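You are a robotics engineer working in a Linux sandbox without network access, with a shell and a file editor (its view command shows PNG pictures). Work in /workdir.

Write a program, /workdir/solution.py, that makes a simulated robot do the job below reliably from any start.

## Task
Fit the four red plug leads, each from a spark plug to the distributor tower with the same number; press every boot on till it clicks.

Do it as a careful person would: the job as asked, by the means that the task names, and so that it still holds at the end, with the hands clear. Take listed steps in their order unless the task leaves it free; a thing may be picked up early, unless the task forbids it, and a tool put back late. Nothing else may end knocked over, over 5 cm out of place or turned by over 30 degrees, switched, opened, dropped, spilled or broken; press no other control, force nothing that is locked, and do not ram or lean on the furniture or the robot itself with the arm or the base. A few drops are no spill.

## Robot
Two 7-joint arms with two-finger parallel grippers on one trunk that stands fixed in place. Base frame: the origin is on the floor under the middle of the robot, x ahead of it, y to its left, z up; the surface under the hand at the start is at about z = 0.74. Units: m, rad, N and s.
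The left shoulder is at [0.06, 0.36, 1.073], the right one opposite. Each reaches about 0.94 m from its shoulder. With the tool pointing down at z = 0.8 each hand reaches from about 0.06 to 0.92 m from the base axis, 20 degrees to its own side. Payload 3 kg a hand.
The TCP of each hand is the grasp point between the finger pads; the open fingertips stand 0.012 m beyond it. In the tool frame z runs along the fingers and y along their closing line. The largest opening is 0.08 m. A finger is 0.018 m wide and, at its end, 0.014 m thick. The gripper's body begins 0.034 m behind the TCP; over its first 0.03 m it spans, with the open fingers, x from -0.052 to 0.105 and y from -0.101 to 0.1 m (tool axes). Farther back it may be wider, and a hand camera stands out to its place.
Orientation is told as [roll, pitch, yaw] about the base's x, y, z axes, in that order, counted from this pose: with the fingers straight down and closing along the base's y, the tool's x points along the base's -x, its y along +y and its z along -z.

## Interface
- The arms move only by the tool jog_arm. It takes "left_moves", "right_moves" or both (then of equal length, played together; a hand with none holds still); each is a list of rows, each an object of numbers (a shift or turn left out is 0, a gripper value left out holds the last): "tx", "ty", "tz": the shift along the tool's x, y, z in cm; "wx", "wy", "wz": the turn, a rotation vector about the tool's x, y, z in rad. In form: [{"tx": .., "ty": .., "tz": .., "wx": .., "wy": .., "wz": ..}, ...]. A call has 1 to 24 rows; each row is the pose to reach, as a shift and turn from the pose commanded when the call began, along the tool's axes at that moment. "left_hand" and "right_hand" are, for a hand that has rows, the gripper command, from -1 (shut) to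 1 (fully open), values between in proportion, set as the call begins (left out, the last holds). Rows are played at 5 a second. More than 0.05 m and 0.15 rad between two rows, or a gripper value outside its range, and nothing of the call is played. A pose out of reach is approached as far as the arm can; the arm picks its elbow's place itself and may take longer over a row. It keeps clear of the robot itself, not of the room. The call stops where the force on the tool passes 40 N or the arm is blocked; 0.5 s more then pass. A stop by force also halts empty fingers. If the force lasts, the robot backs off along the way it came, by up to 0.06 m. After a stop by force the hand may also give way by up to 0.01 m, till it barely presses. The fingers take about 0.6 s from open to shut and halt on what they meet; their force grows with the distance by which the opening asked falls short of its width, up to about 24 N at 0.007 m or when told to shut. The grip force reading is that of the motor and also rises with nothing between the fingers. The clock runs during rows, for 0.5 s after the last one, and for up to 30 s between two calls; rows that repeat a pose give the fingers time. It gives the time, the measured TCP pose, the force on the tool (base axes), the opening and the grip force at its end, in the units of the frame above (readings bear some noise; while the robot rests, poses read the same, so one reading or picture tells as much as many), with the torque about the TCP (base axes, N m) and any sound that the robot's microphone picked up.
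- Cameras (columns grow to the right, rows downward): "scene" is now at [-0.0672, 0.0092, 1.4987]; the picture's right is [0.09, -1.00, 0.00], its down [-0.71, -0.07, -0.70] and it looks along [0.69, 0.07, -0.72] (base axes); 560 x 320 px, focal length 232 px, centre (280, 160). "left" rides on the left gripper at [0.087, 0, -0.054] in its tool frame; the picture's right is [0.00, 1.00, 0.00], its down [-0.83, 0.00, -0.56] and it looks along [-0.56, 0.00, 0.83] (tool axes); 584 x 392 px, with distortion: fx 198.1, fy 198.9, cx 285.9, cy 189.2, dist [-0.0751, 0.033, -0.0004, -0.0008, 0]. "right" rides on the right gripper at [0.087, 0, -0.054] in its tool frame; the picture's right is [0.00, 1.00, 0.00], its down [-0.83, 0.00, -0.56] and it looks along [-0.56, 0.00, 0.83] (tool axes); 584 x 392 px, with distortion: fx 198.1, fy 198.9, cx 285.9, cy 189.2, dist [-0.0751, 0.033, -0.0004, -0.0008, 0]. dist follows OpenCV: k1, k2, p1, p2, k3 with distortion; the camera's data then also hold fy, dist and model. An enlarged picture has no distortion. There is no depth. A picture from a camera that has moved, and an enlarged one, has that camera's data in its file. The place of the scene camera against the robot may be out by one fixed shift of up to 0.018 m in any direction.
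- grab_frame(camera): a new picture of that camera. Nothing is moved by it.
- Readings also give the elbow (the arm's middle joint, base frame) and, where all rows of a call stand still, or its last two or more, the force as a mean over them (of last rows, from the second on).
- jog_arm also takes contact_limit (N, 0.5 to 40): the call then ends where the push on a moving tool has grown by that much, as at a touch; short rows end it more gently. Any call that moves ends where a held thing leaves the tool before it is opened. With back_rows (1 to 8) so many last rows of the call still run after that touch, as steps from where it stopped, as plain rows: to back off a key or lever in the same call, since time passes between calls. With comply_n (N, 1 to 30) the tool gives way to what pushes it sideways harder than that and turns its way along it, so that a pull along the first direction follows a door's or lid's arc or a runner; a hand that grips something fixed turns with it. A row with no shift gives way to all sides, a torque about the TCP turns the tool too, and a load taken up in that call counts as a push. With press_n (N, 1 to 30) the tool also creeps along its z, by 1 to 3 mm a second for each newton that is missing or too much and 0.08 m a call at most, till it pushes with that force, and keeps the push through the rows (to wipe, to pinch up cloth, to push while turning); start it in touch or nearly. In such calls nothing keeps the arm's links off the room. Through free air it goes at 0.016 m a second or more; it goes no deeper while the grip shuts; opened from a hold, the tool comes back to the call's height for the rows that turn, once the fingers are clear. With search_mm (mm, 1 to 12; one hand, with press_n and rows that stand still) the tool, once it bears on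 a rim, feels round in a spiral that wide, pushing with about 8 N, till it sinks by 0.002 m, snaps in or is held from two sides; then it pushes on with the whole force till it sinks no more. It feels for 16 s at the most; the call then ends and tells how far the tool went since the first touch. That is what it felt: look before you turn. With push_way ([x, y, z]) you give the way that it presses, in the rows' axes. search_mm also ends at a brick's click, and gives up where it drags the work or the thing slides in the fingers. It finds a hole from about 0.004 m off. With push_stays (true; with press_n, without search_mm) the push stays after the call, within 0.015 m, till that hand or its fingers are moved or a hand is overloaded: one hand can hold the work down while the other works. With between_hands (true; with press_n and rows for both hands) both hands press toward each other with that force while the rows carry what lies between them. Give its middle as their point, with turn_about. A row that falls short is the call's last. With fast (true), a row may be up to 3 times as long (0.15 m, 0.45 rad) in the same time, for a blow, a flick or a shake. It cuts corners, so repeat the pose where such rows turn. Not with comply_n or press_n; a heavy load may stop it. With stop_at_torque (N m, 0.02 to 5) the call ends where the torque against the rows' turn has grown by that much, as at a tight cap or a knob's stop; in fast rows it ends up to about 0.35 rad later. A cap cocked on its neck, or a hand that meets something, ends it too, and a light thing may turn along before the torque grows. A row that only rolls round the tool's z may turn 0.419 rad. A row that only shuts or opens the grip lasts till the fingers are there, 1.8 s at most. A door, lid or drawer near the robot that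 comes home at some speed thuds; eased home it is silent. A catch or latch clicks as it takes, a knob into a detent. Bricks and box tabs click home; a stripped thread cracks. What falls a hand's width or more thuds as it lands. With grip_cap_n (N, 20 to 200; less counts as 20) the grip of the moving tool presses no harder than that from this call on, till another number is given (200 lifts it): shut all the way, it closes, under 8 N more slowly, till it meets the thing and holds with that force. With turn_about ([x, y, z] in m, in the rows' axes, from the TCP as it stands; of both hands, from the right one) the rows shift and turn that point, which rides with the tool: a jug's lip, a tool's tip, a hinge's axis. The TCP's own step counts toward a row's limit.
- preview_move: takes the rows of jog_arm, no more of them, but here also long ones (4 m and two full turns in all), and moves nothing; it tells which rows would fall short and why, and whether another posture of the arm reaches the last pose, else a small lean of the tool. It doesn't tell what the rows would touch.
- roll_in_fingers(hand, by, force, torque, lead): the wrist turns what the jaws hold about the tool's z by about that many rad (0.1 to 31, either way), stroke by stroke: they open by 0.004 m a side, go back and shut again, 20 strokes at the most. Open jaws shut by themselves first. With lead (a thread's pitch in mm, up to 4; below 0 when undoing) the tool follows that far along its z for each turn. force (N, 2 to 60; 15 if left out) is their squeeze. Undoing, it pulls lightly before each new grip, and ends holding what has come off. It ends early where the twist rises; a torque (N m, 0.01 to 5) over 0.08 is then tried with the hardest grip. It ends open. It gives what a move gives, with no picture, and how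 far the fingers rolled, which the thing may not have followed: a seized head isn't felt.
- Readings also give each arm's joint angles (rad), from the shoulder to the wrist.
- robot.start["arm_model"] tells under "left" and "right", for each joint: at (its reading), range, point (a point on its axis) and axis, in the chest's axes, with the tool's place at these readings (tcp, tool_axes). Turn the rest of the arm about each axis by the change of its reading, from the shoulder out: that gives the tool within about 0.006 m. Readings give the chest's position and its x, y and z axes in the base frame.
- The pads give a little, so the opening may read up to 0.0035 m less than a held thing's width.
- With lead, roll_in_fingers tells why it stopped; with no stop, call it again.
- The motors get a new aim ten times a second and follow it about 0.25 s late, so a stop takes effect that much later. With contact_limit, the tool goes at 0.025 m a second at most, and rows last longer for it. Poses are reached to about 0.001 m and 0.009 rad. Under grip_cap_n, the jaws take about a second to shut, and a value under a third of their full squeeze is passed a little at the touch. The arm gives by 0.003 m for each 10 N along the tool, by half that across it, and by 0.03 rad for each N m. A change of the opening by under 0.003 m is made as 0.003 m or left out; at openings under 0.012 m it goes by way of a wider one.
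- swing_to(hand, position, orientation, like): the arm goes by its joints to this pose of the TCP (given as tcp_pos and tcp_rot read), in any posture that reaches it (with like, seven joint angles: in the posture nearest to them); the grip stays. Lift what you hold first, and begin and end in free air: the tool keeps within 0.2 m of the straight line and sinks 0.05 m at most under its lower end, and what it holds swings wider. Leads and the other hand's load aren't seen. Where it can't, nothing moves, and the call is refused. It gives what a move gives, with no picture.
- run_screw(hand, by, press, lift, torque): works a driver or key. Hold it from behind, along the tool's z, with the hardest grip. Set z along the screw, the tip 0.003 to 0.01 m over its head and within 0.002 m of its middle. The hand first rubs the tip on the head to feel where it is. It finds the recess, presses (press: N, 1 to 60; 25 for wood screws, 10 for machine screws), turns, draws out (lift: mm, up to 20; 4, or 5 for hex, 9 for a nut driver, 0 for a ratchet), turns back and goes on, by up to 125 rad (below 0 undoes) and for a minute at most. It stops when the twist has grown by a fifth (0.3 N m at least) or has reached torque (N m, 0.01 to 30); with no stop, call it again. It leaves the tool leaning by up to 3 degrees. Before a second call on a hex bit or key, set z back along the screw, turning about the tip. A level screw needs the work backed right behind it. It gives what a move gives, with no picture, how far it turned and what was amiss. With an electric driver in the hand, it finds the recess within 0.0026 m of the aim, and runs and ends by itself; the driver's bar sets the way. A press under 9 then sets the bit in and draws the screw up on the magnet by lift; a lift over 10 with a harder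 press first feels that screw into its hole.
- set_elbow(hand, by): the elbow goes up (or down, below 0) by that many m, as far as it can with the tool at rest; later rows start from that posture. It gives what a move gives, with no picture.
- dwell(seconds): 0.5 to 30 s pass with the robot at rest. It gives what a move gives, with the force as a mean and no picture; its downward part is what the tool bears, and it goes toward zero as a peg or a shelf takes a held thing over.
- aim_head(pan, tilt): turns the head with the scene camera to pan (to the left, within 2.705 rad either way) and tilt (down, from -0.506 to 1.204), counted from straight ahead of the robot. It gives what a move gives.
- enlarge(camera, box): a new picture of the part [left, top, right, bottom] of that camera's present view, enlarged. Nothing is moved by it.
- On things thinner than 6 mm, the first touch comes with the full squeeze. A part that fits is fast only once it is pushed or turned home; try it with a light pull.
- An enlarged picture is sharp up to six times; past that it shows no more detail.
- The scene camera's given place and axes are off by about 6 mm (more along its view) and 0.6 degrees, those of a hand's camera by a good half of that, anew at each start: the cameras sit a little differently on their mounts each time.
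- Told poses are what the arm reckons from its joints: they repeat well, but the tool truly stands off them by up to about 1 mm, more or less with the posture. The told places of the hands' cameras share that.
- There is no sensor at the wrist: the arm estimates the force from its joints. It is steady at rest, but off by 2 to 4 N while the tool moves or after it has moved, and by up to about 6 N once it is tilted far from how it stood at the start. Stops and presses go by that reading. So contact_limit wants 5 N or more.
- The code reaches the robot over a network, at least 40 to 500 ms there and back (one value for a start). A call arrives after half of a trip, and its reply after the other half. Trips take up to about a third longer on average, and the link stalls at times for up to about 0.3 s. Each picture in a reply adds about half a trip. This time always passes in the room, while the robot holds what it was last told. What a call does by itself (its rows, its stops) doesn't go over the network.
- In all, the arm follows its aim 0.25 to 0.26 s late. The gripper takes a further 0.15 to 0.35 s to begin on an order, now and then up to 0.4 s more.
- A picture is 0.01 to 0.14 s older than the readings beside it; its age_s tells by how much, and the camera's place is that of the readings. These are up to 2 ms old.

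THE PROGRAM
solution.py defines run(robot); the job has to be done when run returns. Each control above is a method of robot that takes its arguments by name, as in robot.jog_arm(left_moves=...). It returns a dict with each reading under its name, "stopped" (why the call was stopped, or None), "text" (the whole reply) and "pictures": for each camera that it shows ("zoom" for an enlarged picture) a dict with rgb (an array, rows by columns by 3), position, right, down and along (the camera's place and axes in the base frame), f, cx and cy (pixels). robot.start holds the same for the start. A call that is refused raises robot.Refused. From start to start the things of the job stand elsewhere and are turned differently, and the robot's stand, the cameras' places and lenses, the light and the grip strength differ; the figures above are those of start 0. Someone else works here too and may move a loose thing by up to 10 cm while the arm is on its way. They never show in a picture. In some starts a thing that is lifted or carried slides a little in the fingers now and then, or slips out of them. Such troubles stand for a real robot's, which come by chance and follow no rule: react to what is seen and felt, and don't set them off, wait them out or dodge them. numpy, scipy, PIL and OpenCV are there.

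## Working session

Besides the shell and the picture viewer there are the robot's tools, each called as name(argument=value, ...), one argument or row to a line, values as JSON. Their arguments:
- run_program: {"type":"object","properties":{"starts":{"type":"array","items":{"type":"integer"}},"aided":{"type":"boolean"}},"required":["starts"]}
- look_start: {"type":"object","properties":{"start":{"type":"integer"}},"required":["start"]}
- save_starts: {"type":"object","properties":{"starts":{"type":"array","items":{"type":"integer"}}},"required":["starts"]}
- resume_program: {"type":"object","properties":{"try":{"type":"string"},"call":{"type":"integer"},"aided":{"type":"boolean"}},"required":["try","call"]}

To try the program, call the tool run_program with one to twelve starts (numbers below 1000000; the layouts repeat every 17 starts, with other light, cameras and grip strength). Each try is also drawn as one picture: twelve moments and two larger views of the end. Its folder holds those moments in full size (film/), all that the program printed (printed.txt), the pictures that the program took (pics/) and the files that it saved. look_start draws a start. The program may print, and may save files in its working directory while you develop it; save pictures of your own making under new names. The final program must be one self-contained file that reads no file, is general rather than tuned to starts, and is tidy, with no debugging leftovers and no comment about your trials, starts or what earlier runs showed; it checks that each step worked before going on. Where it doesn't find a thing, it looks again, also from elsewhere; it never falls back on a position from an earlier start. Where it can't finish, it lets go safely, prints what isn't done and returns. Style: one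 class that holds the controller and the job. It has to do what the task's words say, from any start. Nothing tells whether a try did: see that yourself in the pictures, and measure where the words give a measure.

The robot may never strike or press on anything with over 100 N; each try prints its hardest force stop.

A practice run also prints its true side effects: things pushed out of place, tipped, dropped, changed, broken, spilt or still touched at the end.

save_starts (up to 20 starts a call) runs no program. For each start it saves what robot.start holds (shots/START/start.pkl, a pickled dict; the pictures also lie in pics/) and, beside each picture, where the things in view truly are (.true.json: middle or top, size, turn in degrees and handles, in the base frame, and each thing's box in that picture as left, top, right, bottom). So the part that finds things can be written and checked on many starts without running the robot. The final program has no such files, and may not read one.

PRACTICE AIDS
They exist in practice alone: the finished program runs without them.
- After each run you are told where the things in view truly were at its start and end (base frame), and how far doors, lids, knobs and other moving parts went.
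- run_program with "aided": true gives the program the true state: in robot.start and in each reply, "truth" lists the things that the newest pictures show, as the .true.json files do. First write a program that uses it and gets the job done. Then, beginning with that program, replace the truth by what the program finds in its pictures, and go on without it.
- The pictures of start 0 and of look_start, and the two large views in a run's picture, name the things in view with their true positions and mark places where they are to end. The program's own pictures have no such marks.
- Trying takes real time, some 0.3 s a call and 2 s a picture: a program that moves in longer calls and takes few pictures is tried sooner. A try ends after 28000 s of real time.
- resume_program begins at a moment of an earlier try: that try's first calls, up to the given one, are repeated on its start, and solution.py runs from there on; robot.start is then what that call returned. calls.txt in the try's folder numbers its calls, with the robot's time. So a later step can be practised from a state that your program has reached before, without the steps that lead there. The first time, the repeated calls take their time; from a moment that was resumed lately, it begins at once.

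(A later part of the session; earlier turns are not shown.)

```bash
cd /workdir && sed -n 560,1071p solution.py
```

```text
    def relax(self, hand):
        """Swings an arm that has wound itself up into its usual posture, high over the engine."""
        angles = np.array(self.now[hand + "_joint angles"])
        margin = np.abs(self.joint_ranges[hand] - angles[:, None]).min()
        if margin < 0.1 or angles[1] < 0.05 or HANDS[hand] * self.now[hand + "_elbow"][1] < 0.48:
            place, axes = self.pose(hand)
            if abs(self.offset_of(place)[1]) < 0.25:
                self.move({hand: [(np.r_[place[:2], max(place[2], CAP_TOP + 0.24)], axes)]})
            with suppress(self.robot.Refused):  # the present posture will do till the next time
                self.now = self.robot.swing_to(hand=hand, position=self.now[hand + "_tcp_pos"],
                                               orientation=self.now[hand + "_tcp_rot"], like=ELBOW_OUT)

    def set_fingers(self, hand, opening):
        self.jog({hand: [self.pose(hand)] * 2}, {hand: opening})

    def let_go(self, hand):
        """Opens a little and draws the fingers back off the boot."""
        self.holds.pop(hand, None)
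        self.set_fingers(hand, RELEASE)
        pose = self.pose(hand)
        self.move({hand: [shifted(pose, -0.04 * pose[1][:, 2])]}, pace=0.02)

    def park(self, *hands):
        """Raises those of the hands that are empty and takes them aside, out of the scene camera's way."""
        paths = {}
        for hand in hands:
            side, (place, axes) = HANDS[hand], self.pose(hand)
            goal = self.at([-0.06, 0.32 * side, 0.15]), tool_frame(-UP, self.toward(100 * side), 85)
            if hand not in self.holds and not self.is_at(hand, goal, 0.02):
                paths[hand] = [(place + max(0, 0.7 * (goal[0][2] - place[2])) * UP, axes), goal]
        if paths:
            self.travel(paths)
        for hand in paths:
            self.relax(hand)

    # ------------------------------------------------------------ looking

    def look(self, camera, target, half):
        """An enlarged picture that spans `half` metres to either side of the target."""
        view = Item(**vars(self.mounts[camera]))
        if camera in HANDS:
            place, axes = self.pose(camera)
            view.origin, view.axes = place + axes @ view.origin, axes @ view.axes
        view = corrected(view, self.errors[camera])
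        size = np.array(view.rgb.shape[1::-1])
        depth = max((target - view.origin) @ view.axes[:, 2], 0.01)
        span = size * np.clip(half * view.f / depth / size[0], 1 / 12, 0.5)
        middle = np.clip(project(view, target), span, size - span)
        reply = self.robot.enlarge(camera=camera, box=[round(v) for v in np.r_[middle - span, middle + span].tolist()])
        return corrected(picture(reply["pictures"]["zoom"]), self.errors[camera])

    def viewpoint(self, target, azimuth, lean, distance):
        """The tool's pose at which the hand's camera sees the target clear of the fingers."""
        axes = tool_frame(-UP, self.toward(azimuth), lean)
        return target - axes @ (distance * unit([-0.33, 0, 0.94]) + [0.087, 0, -0.054]), axes

    # ------------------------------------------------------------ the engine

    def at(self, offset):
        return self.centre + np.asarray(offset) @ turn(np.radians(self.heading) * UP).T

    def offset_of(self, place):
        return (place - self.centre) @ turn(np.radians(self.heading) * UP)

    def toward(self, azimuth):
        return level(self.heading + azimuth)

    def find_engine(self):
        """Finds the engine by its labels in the scene camera, turning the head if need be."""
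        for pan, tilt in ((None, None), (0.0, 0.8), (0.4, 0.7), (-0.4, 0.7)):
            if pan is not None:
                self.park(*HANDS)
                self.now = self.robot.aim_head(pan=pan, tilt=tilt)
                self.mounts["scene"] = picture(self.robot.grab_frame(camera="scene")["pictures"]["scene"])
            for guess in find_caps(self.look("scene", self.centre, 0.55)):
                pic = self.look("scene", guess + [0.05, 0, 0], 0.2)
                found = {heading: find_labels(pic, guess, heading, [0], 0.015) for heading in range(-30, 31, 6)}
                heading = max(found, key=lambda h: found[h][1].sum())
                pixels, contrast = found[heading]
                if contrast[0] > LABEL_CONTRAST and np.sum(contrast > LABEL_CONTRAST) >= 4:
                    self.centre, self.heading = cast(pic, pixels[0], CAP_TOP), float(heading)
                    return Item(camera="scene", pic=pic, pixels=pixels, seen=contrast > LABEL_CONTRAST)
        raise RuntimeError("the engine was not found")

    def sight_engine(self, hand, azimuth, lean):
        """Finds the labels in a hand's picture from this side."""
        target = self.at([0.05, 0, -0.01])
        self.move({hand: [self.viewpoint(target, azimuth, lean, 0.25)]})
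        pic = self.look(hand, target, 0.23)
        pixels, contrast = find_labels(pic, self.centre, self.heading, np.arange(-0.016, 0.017, 0.004), 0.06)
        if contrast[0] > LABEL_CONTRAST:
            self.centre = cast(pic, pixels[0], CAP_TOP)
        return Item(camera=hand, pic=pic, pixels=pixels, seen=np.minimum(contrast, contrast[0]) > LABEL_CONTRAST)

    def calibrate(self, sights):
        """Fits the engine's place and the cameras' mounting errors to the labels that were seen."""
        centre, heading = self.centre, self.heading
        labels = np.vstack([np.zeros(3), PLUG_LABELS])

        def residual(x):
            self.centre, self.heading = centre + [x[0], x[1], 0], heading + x[2]
            self.errors = dict(zip(("scene", *HANDS), x[3:].reshape(3, 6)))
            return np.concatenate([
                (project(corrected(s.pic, self.errors[s.camera]), self.at(labels)) - s.pixels)[s.seen].ravel()
                * np.linalg.norm(s.pic.origin - centre) / s.pic.f / 0.0003 for s in sights])

        spread = np.r_[0.02, 0.02, 5, [0.012] * 3, [0.01] * 3, [0.003, 0.003, 0.007, 0.006, 0.006, 0.006] * 2]
        x = solve(residual, np.zeros(len(spread)), spread, soft=3, rounds=10)
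        return np.median(np.abs(residual(x))) < 1.5

    def read_numbers(self, sights):
        """Pairs each plug with the tower of the same number; the pairs with far towers come first."""
        pics = [corrected(s.pic, self.errors[s.camera]) for s in sights if s.camera in HANDS]
        posts = []
        for labels, size in ((PLUG_LABELS, PLUG_LABEL), (np.pad(CAP_CELLS, ((0, 0), (0, 1))), CAP_LABEL)):
            match = np.array([np.max([read_digit(pic, self.at(label), self.heading, size) for pic in pics], 0)
                              for label in labels]).T
            numbers, order = linear_sum_assignment(-match)
            if match[numbers, order].min() < 0.75:
                return False
            posts.append(order)
        pairs = {number + 1: (int(plug), 4 + int(tower)) for number, (plug, tower) in enumerate(zip(*posts))}
        self.pairs = dict(sorted(pairs.items(), key=lambda p: (-POSTS[p[1][1], 0], abs(POSTS[p[1][0], 1]))))
        return True

    def learn_engine(self):
        sights = [self.find_engine()]
        for views in (((180, 75), (90, 75)), ((195, 80), (75, 70)), ((165, 70), (100, 90))):
            for hand, side in HANDS.items():
                self.park(OTHER[hand])
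                sights += [self.sight_engine(hand, side * azimuth, lean) for azimuth, lean in views]
            good = [s.camera for s in sights if s.seen.sum() >= 3]
            if min(map(good.count, HANDS)) >= 2 and self.calibrate(sights) and self.read_numbers(sights):
                return
        raise RuntimeError("the labels on the engine could not be read")

    def obstacles(self, without=None):
        """The engine with its posts and fitted leads, as balls."""
        parts = [balls(np.array([x, -y, z]), np.array([x, y, z]), radius, 0.8 * radius)
                 for x, y, z, radius in HEAD_BARS]
        for spoke in level(np.arange(0, 360, 20)):
            parts.append(balls(0.034 * spoke - 0.01 * UP, 0.034 * spoke - 0.05 * UP, 0.01, 0.012))
        parts.append(np.array([[0, 0, -0.03, 0.03], [0, -0.047, -0.035, 0.017], [0, 0, -0.075, 0.02],
                               [0.166, 0.097, 0.008, 0.019]]))
        for post, tip in enumerate(POSTS):
            if post in self.seated and post != without:
                parts.append(balls(tip - 0.014 * UP, tip + 0.018 * UP, BOOT_RADIUS))
            elif post != without:
                parts.append(balls(tip - 0.02 * UP, tip - 0.005 * UP, 0.005))
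        for ends in self.pairs.values():
            if all(post in self.seated for post in ends):
                parts.append(arch(*POSTS[list(ends)]))
        parts = np.vstack(parts)
        return np.column_stack([self.at(parts[:, :3]), parts[:, 3]])

    # ------------------------------------------------------------ taking a lead

    def on_bench(self, places):
        """Which of these places are on the open bench around the engine."""
        offsets = self.offset_of(places)
        x, y, _ = np.abs(offsets.T)
        return (y < 0.45) & (x < 0.35) & ((offsets[:, 0] < 0.05) | (y > 0.19)) & (np.maximum(x, y) > 0.055)

    def survey(self, pic):
        """The loose boots in a picture, and the red cords as balls."""
        boots = [laid_flat(refine_resting([pic], boot, 0.0003, 3, 0.003))
                 for boot in spot_boots(pic, np.arange(0.0, 360, 6), [0], self.on_bench)]
        grid = plan_grid(self.at([-0.1, 0, CORD_RADIUS - CAP_HEIGHT]), self.heading, (0.22, 0.44), 0.004).reshape(-1, 3)
        pixels = project(pic, grid)
        cords = grid[(redness(sample(pic.smooth, pixels)) > 0.33) & in_view(pic, pixels) & self.on_bench(grid)]
        return [b for b in boots if b.share > 0.55], np.column_stack([cords, np.full(len(cords), 0.002)])

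    def survey_bench(self):
        return self.survey(self.look("scene", self.at([-0.11, 0, -CAP_HEIGHT]), 0.36))

    def search_bench(self):
        """Looks for loose boots from one place after another, till there are some."""
        self.park(*HANDS)
        boots, cords = self.survey_bench()
        for hand, side in HANDS.items():
            for x, y in ((-0.1, 0.3), (0.1, 0.3)):
                if not boots:
                    target = self.at([x, side * y, -CAP_HEIGHT])
                    self.move({hand: [self.viewpoint(target, side * 120, 80, 0.35)]})
                    boots, cords = self.survey(self.look(hand, target, 0.3))
            self.park(hand)
        return boots, cords

    def choose_grasp(self, boots, cords):
        """The boot and the way to take it that leave the hand the most room; boots in front are preferred."""
        engine, options = self.obstacles(), []
        for boot in boots:
            loose = np.vstack([cords] + [boot_balls(other) for other in boots if other is not boot])
            x, y, _ = self.offset_of(boot.mouth)
            azimuth = wrap(bearing(boot.out) - self.heading)
            hand = "left" if np.sin(np.radians(azimuth)) + 2 * y > 0 else "right"
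            twist = abs(wrap(azimuth - 110 * HANDS[hand]))
            doubt = (0.02 * max(0, 0.9 - boot.share) + 0.01 * x + 0.0001 * max(0, twist - 60)
                     + 0.004 * sum(np.linalg.norm(boot.mouth - place) < 0.02 for place in self.missed))
            for (lean, cost), skew in product(GRASP_LEANS.items(), GRASP_SKEWS):
                aim, wider = laid_flat(boot, skew), 0.0004 * abs(skew)
                pose = holding_pose(plain_hold(lean), aim.mouth, aim.out, UP)
                fixed = min(clearance(shifted(pose, lift * UP), 0.04 + wider, engine) for lift in (0, 0.03, 0.06))
                for opening, room in ((0.036, 0.004), (0.031, 0.003), (0.027, 0.002)) if fixed > 0.003 else ():
                    gap = min(clearance(pose, opening + wider, loose), room) + 3 * min(fixed - 0.012, 0)
                    options.append(Item(boot=boot, hand=hand, lean=lean, skew=skew, opening=opening + wider,
                                        worth=gap - cost - doubt - 0.00015 * abs(skew)))
        return max(options, key=lambda option: option.worth, default=None)

    def grasp(self, hand, boot, lean, opening, way):
        """Comes to the boot against the direction `way` and shuts the fingers on it."""
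        pose = holding_pose(plain_hold(lean), boot.mouth, boot.out, UP)
        self.travel({hand: [shifted(pose, 0.024 * way)]}, pace=0.015, openings={hand: opening})
        approach = [shifted(pose, lift * way) for lift in (0.005, 0.003, 0.0015, 0)]
        self.move({hand: approach}, pace=0.005, contact_limit=9)
        if np.linalg.norm(self.pose(hand)[0] - pose[0]) < 0.003:
            self.set_fingers(hand, 0)
            if self.has_boot(hand):
                self.holds[hand] = plain_hold(lean)
                return
            self.set_fingers(hand, opening)
        self.missed.append(boot.mouth)
        self.move({hand: [shifted(pose, 0.05 * way)]})
        raise RuntimeError("the fingers did not get the boot")

    def take_boot(self):
        """Takes one boot of a loose lead from the bench."""
        choice = self.choose_grasp(*self.search_bench())
        if choice is None:
            raise RuntimeError("no loose lead is to be seen within reach")
        hand, boot, aim = choice.hand, choice.boot, laid_flat(choice.boot, choice.skew)
        pose = holding_pose(plain_hold(choice.lean), aim.mouth, aim.out, UP)
        outside = 0.06 * self.toward(90 * HANDS[hand]) + 0.13 * UP
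        self.travel({hand: [shifted(pose, outside), shifted(pose, 0.05 * UP)]}, openings={hand: 0.06})
        seen = refine_resting([self.look(hand, boot.mouth - GRIP_STATION * boot.out, 0.1)], boot, 0.0007, 6, 0.004)
        if seen.share < 0.6:
            self.missed.append(boot.mouth)
            raise RuntimeError("the boot is no longer where it was seen")
        self.grasp(hand, laid_flat(seen, choice.skew), choice.lean, choice.opening, UP)

    def hanging_pose(self, hand, mouth, dip):
        """The tool's pose at which the held boot's mouth is here and dips toward the hand's own side."""
        return holding_pose(self.holds[hand], mouth, slanted(self.heading + 90 * HANDS[hand], dip), UP)

    def choose_landing(self, side, boots, cords):
        """A free spot in front of the engine, across from the hand on this side, to stand a boot on."""
        outward, engine = self.toward(90 * side), self.obstacles()
        loose = np.vstack([np.empty((0, 4))] + [boot_balls(boot) for boot in boots])

        def worth(spot):
            x, y, _ = self.offset_of(spot)
            track = np.linspace(spot - 0.045 * outward, spot + 0.025 * outward, 6)[:, None, :2]
            return (np.linalg.norm(loose[:, :2] - track, axis=-1).min(initial=0.06)
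                    + np.linalg.norm(cords[:, :2] - track, axis=-1).min(initial=0.025)
                    + 2 * min(0.04, clearance(catching_pose(spot, outward), 0.06, engine))
                    - 5 * max(0, np.linalg.norm(spot[:2] - SHOULDER * [1, side]) - LANDING_REACH)
                    - 0.02 * sum(np.linalg.norm(spot - place) < 0.03 for place in self.missed)
                    - 0.1 * abs(x + 0.14) - 0.05 * abs(y + 0.18 * side))

        return max((self.at([x, -y * side, -CAP_HEIGHT]) for x in np.arange(-0.19, -0.095, 0.01)
                    for y in np.arange(0.02, 0.21, 0.02)), key=worth)

    def stand_free_boot(self, holder):
        """Draws the held lead clear and stands its free boot on a spot; returns that and the other boots."""
        side, start = HANDS[holder], self.pose(holder)
        self.park(OTHER[holder])
        stops = [max(self.offset_of(start[0])[0], -0.14), 0.32 * side, 0.27], [-0.14, 0.26 * side, 0.28]
        way = [self.hanging_pose(holder, self.at(stop), LANDING[0][2]) for stop in stops]
        self.travel({holder: [shifted(start, 0.05 * UP)] + way}, pace=0.03)
        outward = self.toward(90 * side)
        lying, cords = self.survey_bench()
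        spot = self.choose_landing(side, lying, cords)
        self.missed.append(spot)
        way = [self.hanging_pose(holder, spot + beside * outward + above * UP, dip) for beside, above, dip in LANDING]
        self.travel({holder: way[:1]}, pace=0.025)
        self.now = self.robot.dwell(seconds=4)  # for the lead to stop swinging
        self.travel({holder: way[1:]}, pace=0.03)
        return spot, lying

    def take_far_boot(self, holder):
        """Takes the free boot of the held lead with the other hand."""
        hand, outward = OTHER[holder], self.toward(90 * HANDS[holder])
        spot, lying = self.stand_free_boot(holder)
        self.now = self.robot.dwell(seconds=1.5)    # for the boot to settle
        scene = self.look("scene", spot + 0.02 * UP, 0.2)
        boot = self.find_slanted([scene], spot, outward, lying)
        self.travel({hand: [shifted(catching_pose(boot.mouth, outward), 0.06 * UP)]}, openings={hand: 0.06})
        boot = self.find_slanted([self.look(hand, boot.mouth + 0.015 * UP, 0.09), scene], boot.mouth, outward, lying)
        pose = holding_pose(plain_hold(LEAN), boot.mouth, boot.out, UP)
        self.grasp(hand, boot, LEAN, 0.042, -pose[1][:, 2])

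    def find_slanted(self, pics, spot, outward, lying):
        """The boot near the spot that stands on its rim, on the bench or a cord, with room for a hand."""
        def near(places):
            return np.linalg.norm(places - spot, axis=1) < 0.13 / len(pics)

        def can_be_taken(boot):
            pose = holding_pose(plain_hold(LEAN), boot.mouth, boot.out, UP)
            return (boot.share > 0.7 and 18 < dip_of(boot.out) < 68 and across(boot.out, UP) @ outward < -0.7
                    and all(np.linalg.norm(boot.mouth - other.mouth) > 0.015 for other in lying)
                    and clearance(pose, 0.06, self.obstacles()) > 0.015)

        floors = (BENCH, BENCH + 2 * CORD_RADIUS)[:len(pics)]       # it takes two views to tell the height
        headings = bearing(-outward) + np.arange(-18, 19, 6)        # turned more, it looks like one that lies flat
        boots = [refine_resting(pics, guess, 0.0015, 12, 0.004) for floor, pic in product(floors, pics)
                 for guess in spot_boots(pic, headings, range(25, 71, 9), near, floor)]
        best = max(filter(can_be_taken, boots), key=lambda boot: boot.share, default=None)
        if best is None:
            raise RuntimeError("the free boot of the lead does not stand as it should")
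        return best

    def lay_down(self, hand):
        """Lays this hand's boot on the bench in front of the engine; the other hand keeps its own."""
        if len(self.holds) == 1:
            self.stand_free_boot(hand)
        paths = {}
        for holder, hold in self.holds.items():
            y, height, dip = (0.2, 0.03, min(20, lean_of(hold))) if holder == hand else (0.17, 0.05, LEAN)
            goal = self.hanging_pose(holder, self.at([-0.15, y * HANDS[holder], height - CAP_HEIGHT]), dip)
            over = [(np.r_[place[:2], CAP_TOP + 0.11], axes) for place, axes in (self.pose(holder), goal)]
            paths[holder] = over + [goal]
        self.travel(paths, pace=0.025)
        self.let_go(hand)

    # ------------------------------------------------------------ fitting a lead

    def measure_hold(self, hand):
        """Sees how the boot now sits in the fingers, and tells whether it can be pressed on like that."""
        (place, axes), hold = self.pose(hand), self.holds[hand]
        pic = self.look(hand, place + axes @ (hold.mouth - 0.012 * hold.out), 0.065)
        pic.origin, pic.axes = (pic.origin - place) @ axes, axes.T @ pic.axes
        fits = [refine_held(pic, hold, slide) for slide in (0, 0.005, -0.005, 0.01, -0.01)]
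        self.holds[hand] = max(fits, key=lambda fit: fit.share)
        self.holds[hand].share *= self.has_boot(hand)
        return fit_to_press(self.holds[hand])

    def seat_pose(self, hold, post, azimuth, height=-SEAT_DEPTH):
        """The tool's pose at which the boot's mouth is this high over the post's tip."""
        return holding_pose(hold, self.at(POSTS[post]) + height * UP, -UP, self.toward(azimuth))

    def waiting_pose(self, hand, post, azimuth):
        pose = self.seat_pose(self.holds[hand], post, azimuth, 0.04)
        return shifted(pose, 0.06 * self.toward(azimuth))

    def choose_azimuth(self, hand, post):
        """The side from which this hand has the most room at the post, of those that its arm can reach."""
        engine = self.obstacles(without=post)

        def room(hold, azimuth):
            pose = self.seat_pose(hold, post, azimuth)
            return min(clearance(shifted(pose, lift * UP), RELEASE, engine) for lift in (0, 0.03))

        def worth(azimuth):
            return (min(room(plain_hold(LEAN), azimuth), 0.007) + min(room(self.holds[hand], azimuth), 0.004)
                    - 0.00008 * abs(abs(azimuth) - 100))

        azimuths = sorted((HANDS[hand] * azimuth for azimuth in range(80, 211, 5)), key=worth, reverse=True)
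        if abs(azimuths[0]) > 150:              # a low elbow keeps the wrist off its stops as the hand comes round
            self.now = self.robot.set_elbow(hand=hand, by=min(-0.01, 1.09 - self.now[hand + "_elbow"][2]))
        for azimuth in azimuths[:8]:
            way = [self.waiting_pose(hand, post, azimuth), self.seat_pose(self.holds[hand], post, azimuth)]
            if self.can_reach({hand: way}):
                return azimuth
        self.holds[hand].share = 0
        raise RuntimeError("a post is out of reach")

    def press_on(self, hand, post, azimuth):
        """Sets the boot over the post and presses it down till it clicks."""
        engine = self.obstacles(without=post)
        self.travel({hand: [self.seat_pose(self.holds[hand], post, azimuth, 0.015)]}, pace=0.02)
        for sideways, backward in ((0, 0), (0, 0.002), (0, -0.002), (0.002, 0), (-0.002, 0)):
            if not self.measure_hold(hand):
                return False
            hold, aside = self.holds[hand], sideways * self.toward(azimuth + 90) + backward * self.toward(azimuth)
            over, entered, seat = (shifted(self.seat_pose(hold, post, azimuth, height), aside)
                                   for height in (0.004, -0.009, -SEAT_DEPTH))
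            if clearance(seat, 2 * BOOT_RADIUS, engine) < 0.002:
                seat = shifted(self.seat_pose(righted(hold), post, azimuth), aside)
            self.travel({hand: [over]}, pace=0.008)
            self.move({hand: [entered]}, pace=0.004, contact_limit=12)
            if self.pose(hand)[0][2] < entered[0][2] + 0.0035 and self.push_home(hand, entered, seat):
                self.seated[post] = hand, self.pose(hand)
                return True
            self.move({hand: [shifted(self.pose(hand), 0.025 * UP)]}, pace=0.008)
        return False

    def push_home(self, hand, entered, seat):
        """Pushes an entered boot down and eases off; tells whether it clicked without the hand being stopped."""
        place, axes = self.pose(hand)
        goal = np.r_[(place + seat[0] - entered[0])[:2], seat[0][2] - 0.004], seat[1] @ entered[1].T @ axes
        for _ in range(5):
            self.move({hand: [goal]}, pace=0.003)
            clicked, stopped, force = self.heard("snap"), self.now["stopped"], self.now[hand + "_contact_force"][2]
            if clicked or stopped or force > 30:
                break
            goal = shifted(self.pose(hand), -0.002 * UP)
        self.move({hand: [shifted(self.pose(hand), force / ARM_STIFFNESS * UP)]})
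        return clicked and not stopped

    def fit_lead(self, plug, tower):
        """With a boot in each hand: presses one onto the plug and then the other onto the tower."""
        first = "left" if POSTS[plug, 1] > 0 else "right"
        upright = {hand: holding_pose(self.holds[hand], self.at([-0.15, 0.11 * side, 0.09]), -UP,
                                      self.toward(100 * side)) for hand, side in HANDS.items()}
        self.travel({hand: [shifted(self.pose(hand), 0.04 * UP), upright[hand]] for hand in HANDS}, pace=0.03)
        if not all(map(self.measure_hold, HANDS)):
            raise RuntimeError("a boot sits badly in the fingers")
        tasks = {hand: (post, self.choose_azimuth(hand, post)) for hand, post in ((first, plug), (OTHER[first], tower))}
        self.travel({hand: [self.waiting_pose(hand, *task)] for hand, task in tasks.items()}, pace=0.03)
        for hand, (post, azimuth) in tasks.items():
            if not self.press_on(hand, post, azimuth):
                self.holds[hand].share = 0
                self.travel({hand: [self.waiting_pose(hand, post, azimuth)]}, pace=0.02)
                raise RuntimeError("a boot did not go on")
            self.let_go(hand)
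            self.travel({hand: [shifted(self.pose(hand), 0.07 * self.toward(azimuth) + 0.02 * UP)]})
            self.park(hand)
        self.missed = []

    def pull_off(self, post):
        """Takes a fitted boot off again, so that its lead can be taken up anew."""
        hand, pose = self.seated[post]
        back = -pose[1][:, 2]
        self.park(*HANDS)
        self.travel({hand: [shifted(pose, 0.12 * back), shifted(pose, 0.03 * back)]}, openings={hand: 0.032})
        self.move({hand: [pose]}, pace=0.008, contact_limit=12)
        self.set_fingers(hand, 0)
        self.move({hand: [shifted(pose, 0.04 * UP)]}, pace=0.008)
        if not (self.popped or self.has_boot(hand)):
            self.let_go(hand)
            raise RuntimeError("a boot did not come off")
        del self.seated[post]
        self.holds[hand], self.popped = plain_hold(LEAN), False
        self.travel({hand: [shifted(pose, 0.04 * UP + 0.06 * back)]})

    def find_bare_posts(self):
        """Strikes off the fitted posts that show their own colour, white or red, instead of a black boot."""
        self.park(*HANDS)
        pic = self.look("scene", self.at([0.05, 0, 0]), 0.16)
        shank = np.mgrid[0:1, -0.003:0.003:5j, -0.015:-0.003:7j].reshape(3, -1).T
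        shades = {}
        for post in self.seated:
            red, green, _ = np.percentile(sample(pic.smooth, project(pic, self.at(POSTS[post] + shank))), 10, axis=0)
            shades[post] = green if post < len(PLUGS) else red
        for post, shade in shades.items():
            if shade > 2.1 * min(shades.values()):
                del self.seated[post]
        self.popped = False

    # ------------------------------------------------------------ the whole

    def unfitted(self):
        """The numbers of the leads that are still to be fitted, in the order of work."""
        if not self.pairs:
            return [1, 2, 3, 4]
        return [number for number, ends in self.pairs.items() if not all(post in self.seated for post in ends)]

    def advance(self):
        """Does the next thing that the first unfinished lead needs."""
        for hand in list(filter(self.has_lost_boot, self.holds)):
            self.let_go(hand)
        ends = self.pairs[self.unfitted()[0]]
        fitted = [post for post in ends if post in self.seated]
        askew = [hand for hand, hold in self.holds.items() if not fit_to_press(hold)]
        if fitted:
            self.pull_off(fitted[0])
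        elif not self.holds:
            self.take_boot()
        elif len(self.holds) == 1 and self.setbacks < MOST_LANDINGS:
            self.take_far_boot(*self.holds)
        elif len(self.holds) == 1:
            self.lay_down(*self.holds)
        elif askew:
            self.lay_down(askew[0])
        else:
            self.fit_lead(*ends)

    def work(self):
        for _ in range(MOST_STEPS):
            step = self.advance if self.pairs else self.learn_engine
            self.setbacks = 0 if self.attempt(step) else self.setbacks + 1
            if self.popped and self.seated and not self.holds:
                self.attempt(self.find_bare_posts)
            if self.setbacks == MOST_SETBACKS or not self.unfitted():
                return

    def clear_hands(self):
        """Lays down what the hands still hold, unless it hangs on a post, and parks them."""
        for hand in list(self.holds):
            if len(self.seated) % 2 or not self.attempt(self.lay_down, hand):
                self.let_go(hand)
        self.park(*HANDS)

    def attempt(self, step, *arguments):
        """Does a step, and tells whether it went through."""
        try:
            step(*arguments)
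            return True
        except (RuntimeError, ValueError, self.robot.Refused) as trouble:
            print(f"Setback: {trouble}.")
            return False

    def run(self):
        self.work()
        self.attempt(self.clear_hands)
        left = sorted(self.unfitted())
        print(f"Not fitted: leads {left}." if left else "All four leads are fitted.")


def run(robot):
    LeadFitter(robot).run()
```

View /workdir/v/labels045.png

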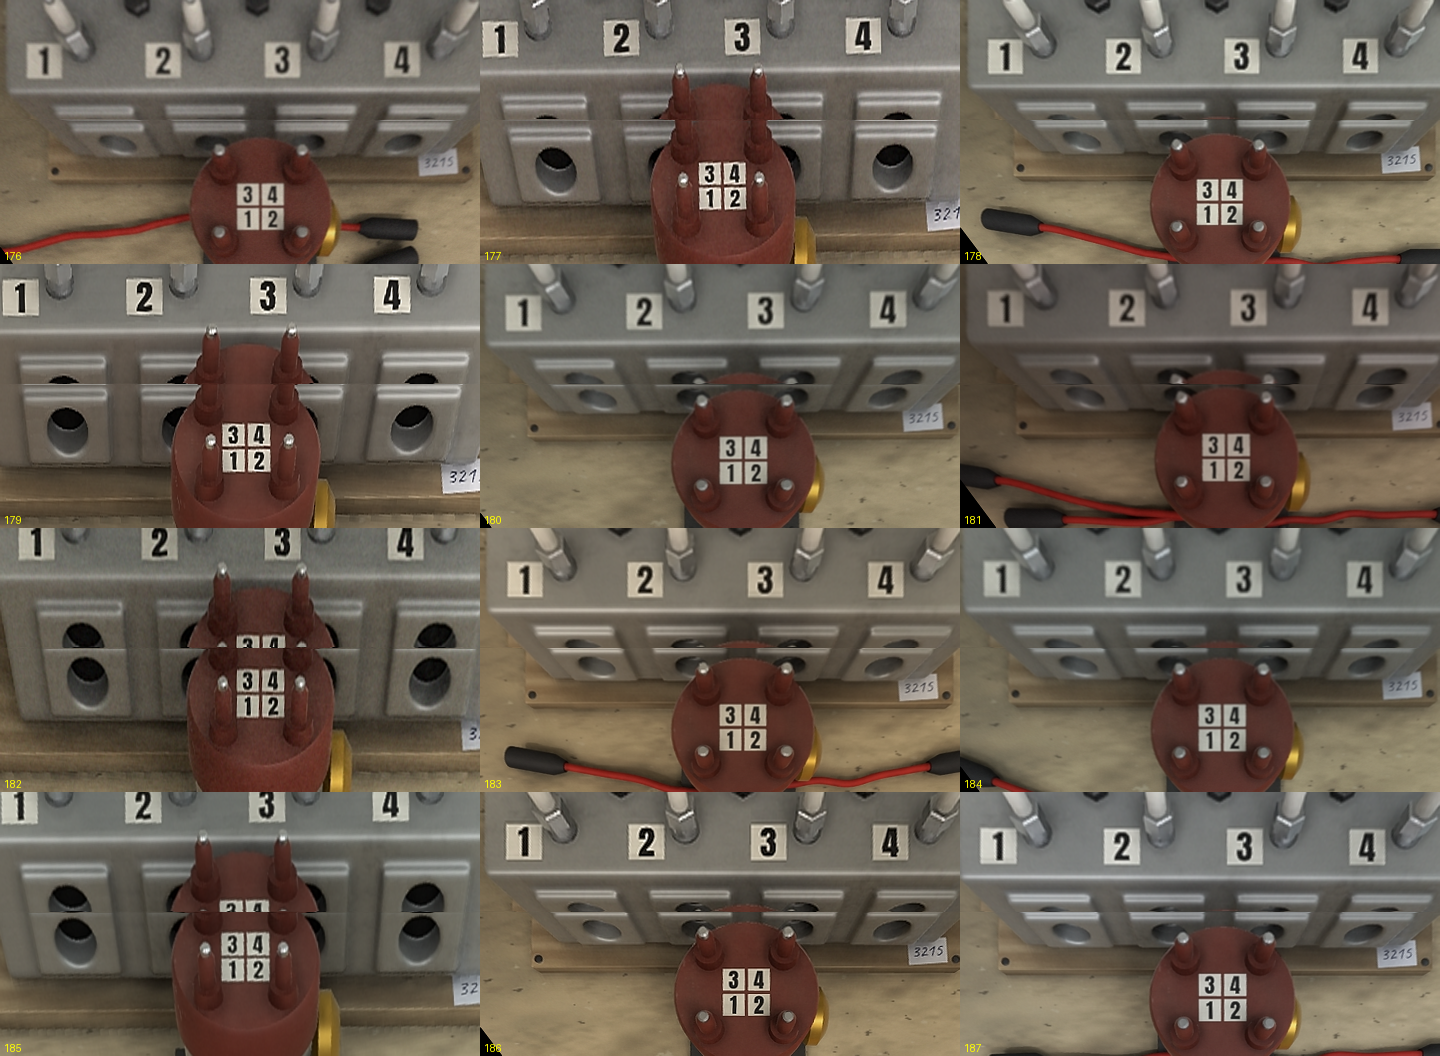

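```bash
cd /workdir; head -c 900 runs/045_start176/calls.txt; echo; for d in runs/045_*; do echo "$d snaps $(grep -c snap $d/calls.txt) pops $(grep -cw pop $d/calls.txt) thuds $(grep -c thud $d/calls.txt) same $(cmp -s $d/solution.py solution.py && echo yes)"; done
```

```text
1 0.2 s enlarge
2 0.7 s enlarge
3 4.5 s jog_arm
4 7.8 s swing_to
5 10.3 s jog_arm
6 10.5 s enlarge
7 14.3 s jog_arm
8 14.5 s enlarge
9 17.5 s jog_arm
10 20.1 s swing_to
11 23.1 s jog_arm
12 23.3 s enlarge
13 27.1 s jog_arm
14 27.3 s enlarge
15 30.4 s jog_arm
16 30.6 s enlarge
17 35.4 s jog_arm
18 35.6 s enlarge
19 37.0 s jog_arm
20 39.1 s jog_arm
21 40.6 s jog_arm
22 44.7 s jog_arm
23 44.9 s enlarge
24 49.3 s jog_arm
25 54.0 s dwell
26 57.0 s jog_arm
27 59.2 s dwell
28 59.4 s enlarge
29 62.0 s jog_arm
30 62.2 s enlarge
31 64.2 s jog_arm
32 66.3 s jog_arm
33 67.8 s jog_arm
34 70.8 s jog_arm
35 71.0 s enlarge
36 71.8 s enlarge
37 72.8 s preview_move
38 73.2 s preview_move
39 75.8 s jog_arm
40 77.3 s jog_arm
41 77.5 s enlarge
42 79.3 s jog_arm
43 80.9 s jog_arm
44 82.7 s jog_arm
45 83.6 s jog_arm
46 85.3 s jog_arm
47 86.6 s jog_arm
48 87.7 s jog_arm
49 90.0 s jog_arm
50 91.5 s jog_arm
51 91
runs/045_start176 snaps 0 pops 0 thuds 0 same yes
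runs/045_start177 snaps 0 pops 0 thuds 0 same yes
runs/045_start178 snaps 0 pops 0 thuds 0 same yes
runs/045_start179 snaps 0 pops 0 thuds 0 same yes
runs/045_start180 snaps 0 pops 0 thuds 0 same yes
runs/045_start181 snaps 0 pops 0 thuds 0 same yes
runs/045_start182 snaps 0 pops 0 thuds 0 same yes
runs/045_start183 snaps 0 pops 0 thuds 0 same yes
runs/045_start184 snaps 0 pops 0 thuds 0 same yes
runs/045_start185 snaps 0 pops 0 thuds 0 same yes
runs/045_start186 snaps 0 pops 0 thuds 0 same yes
runs/045_start187 snaps 0 pops 0 thuds 0 same yes
```

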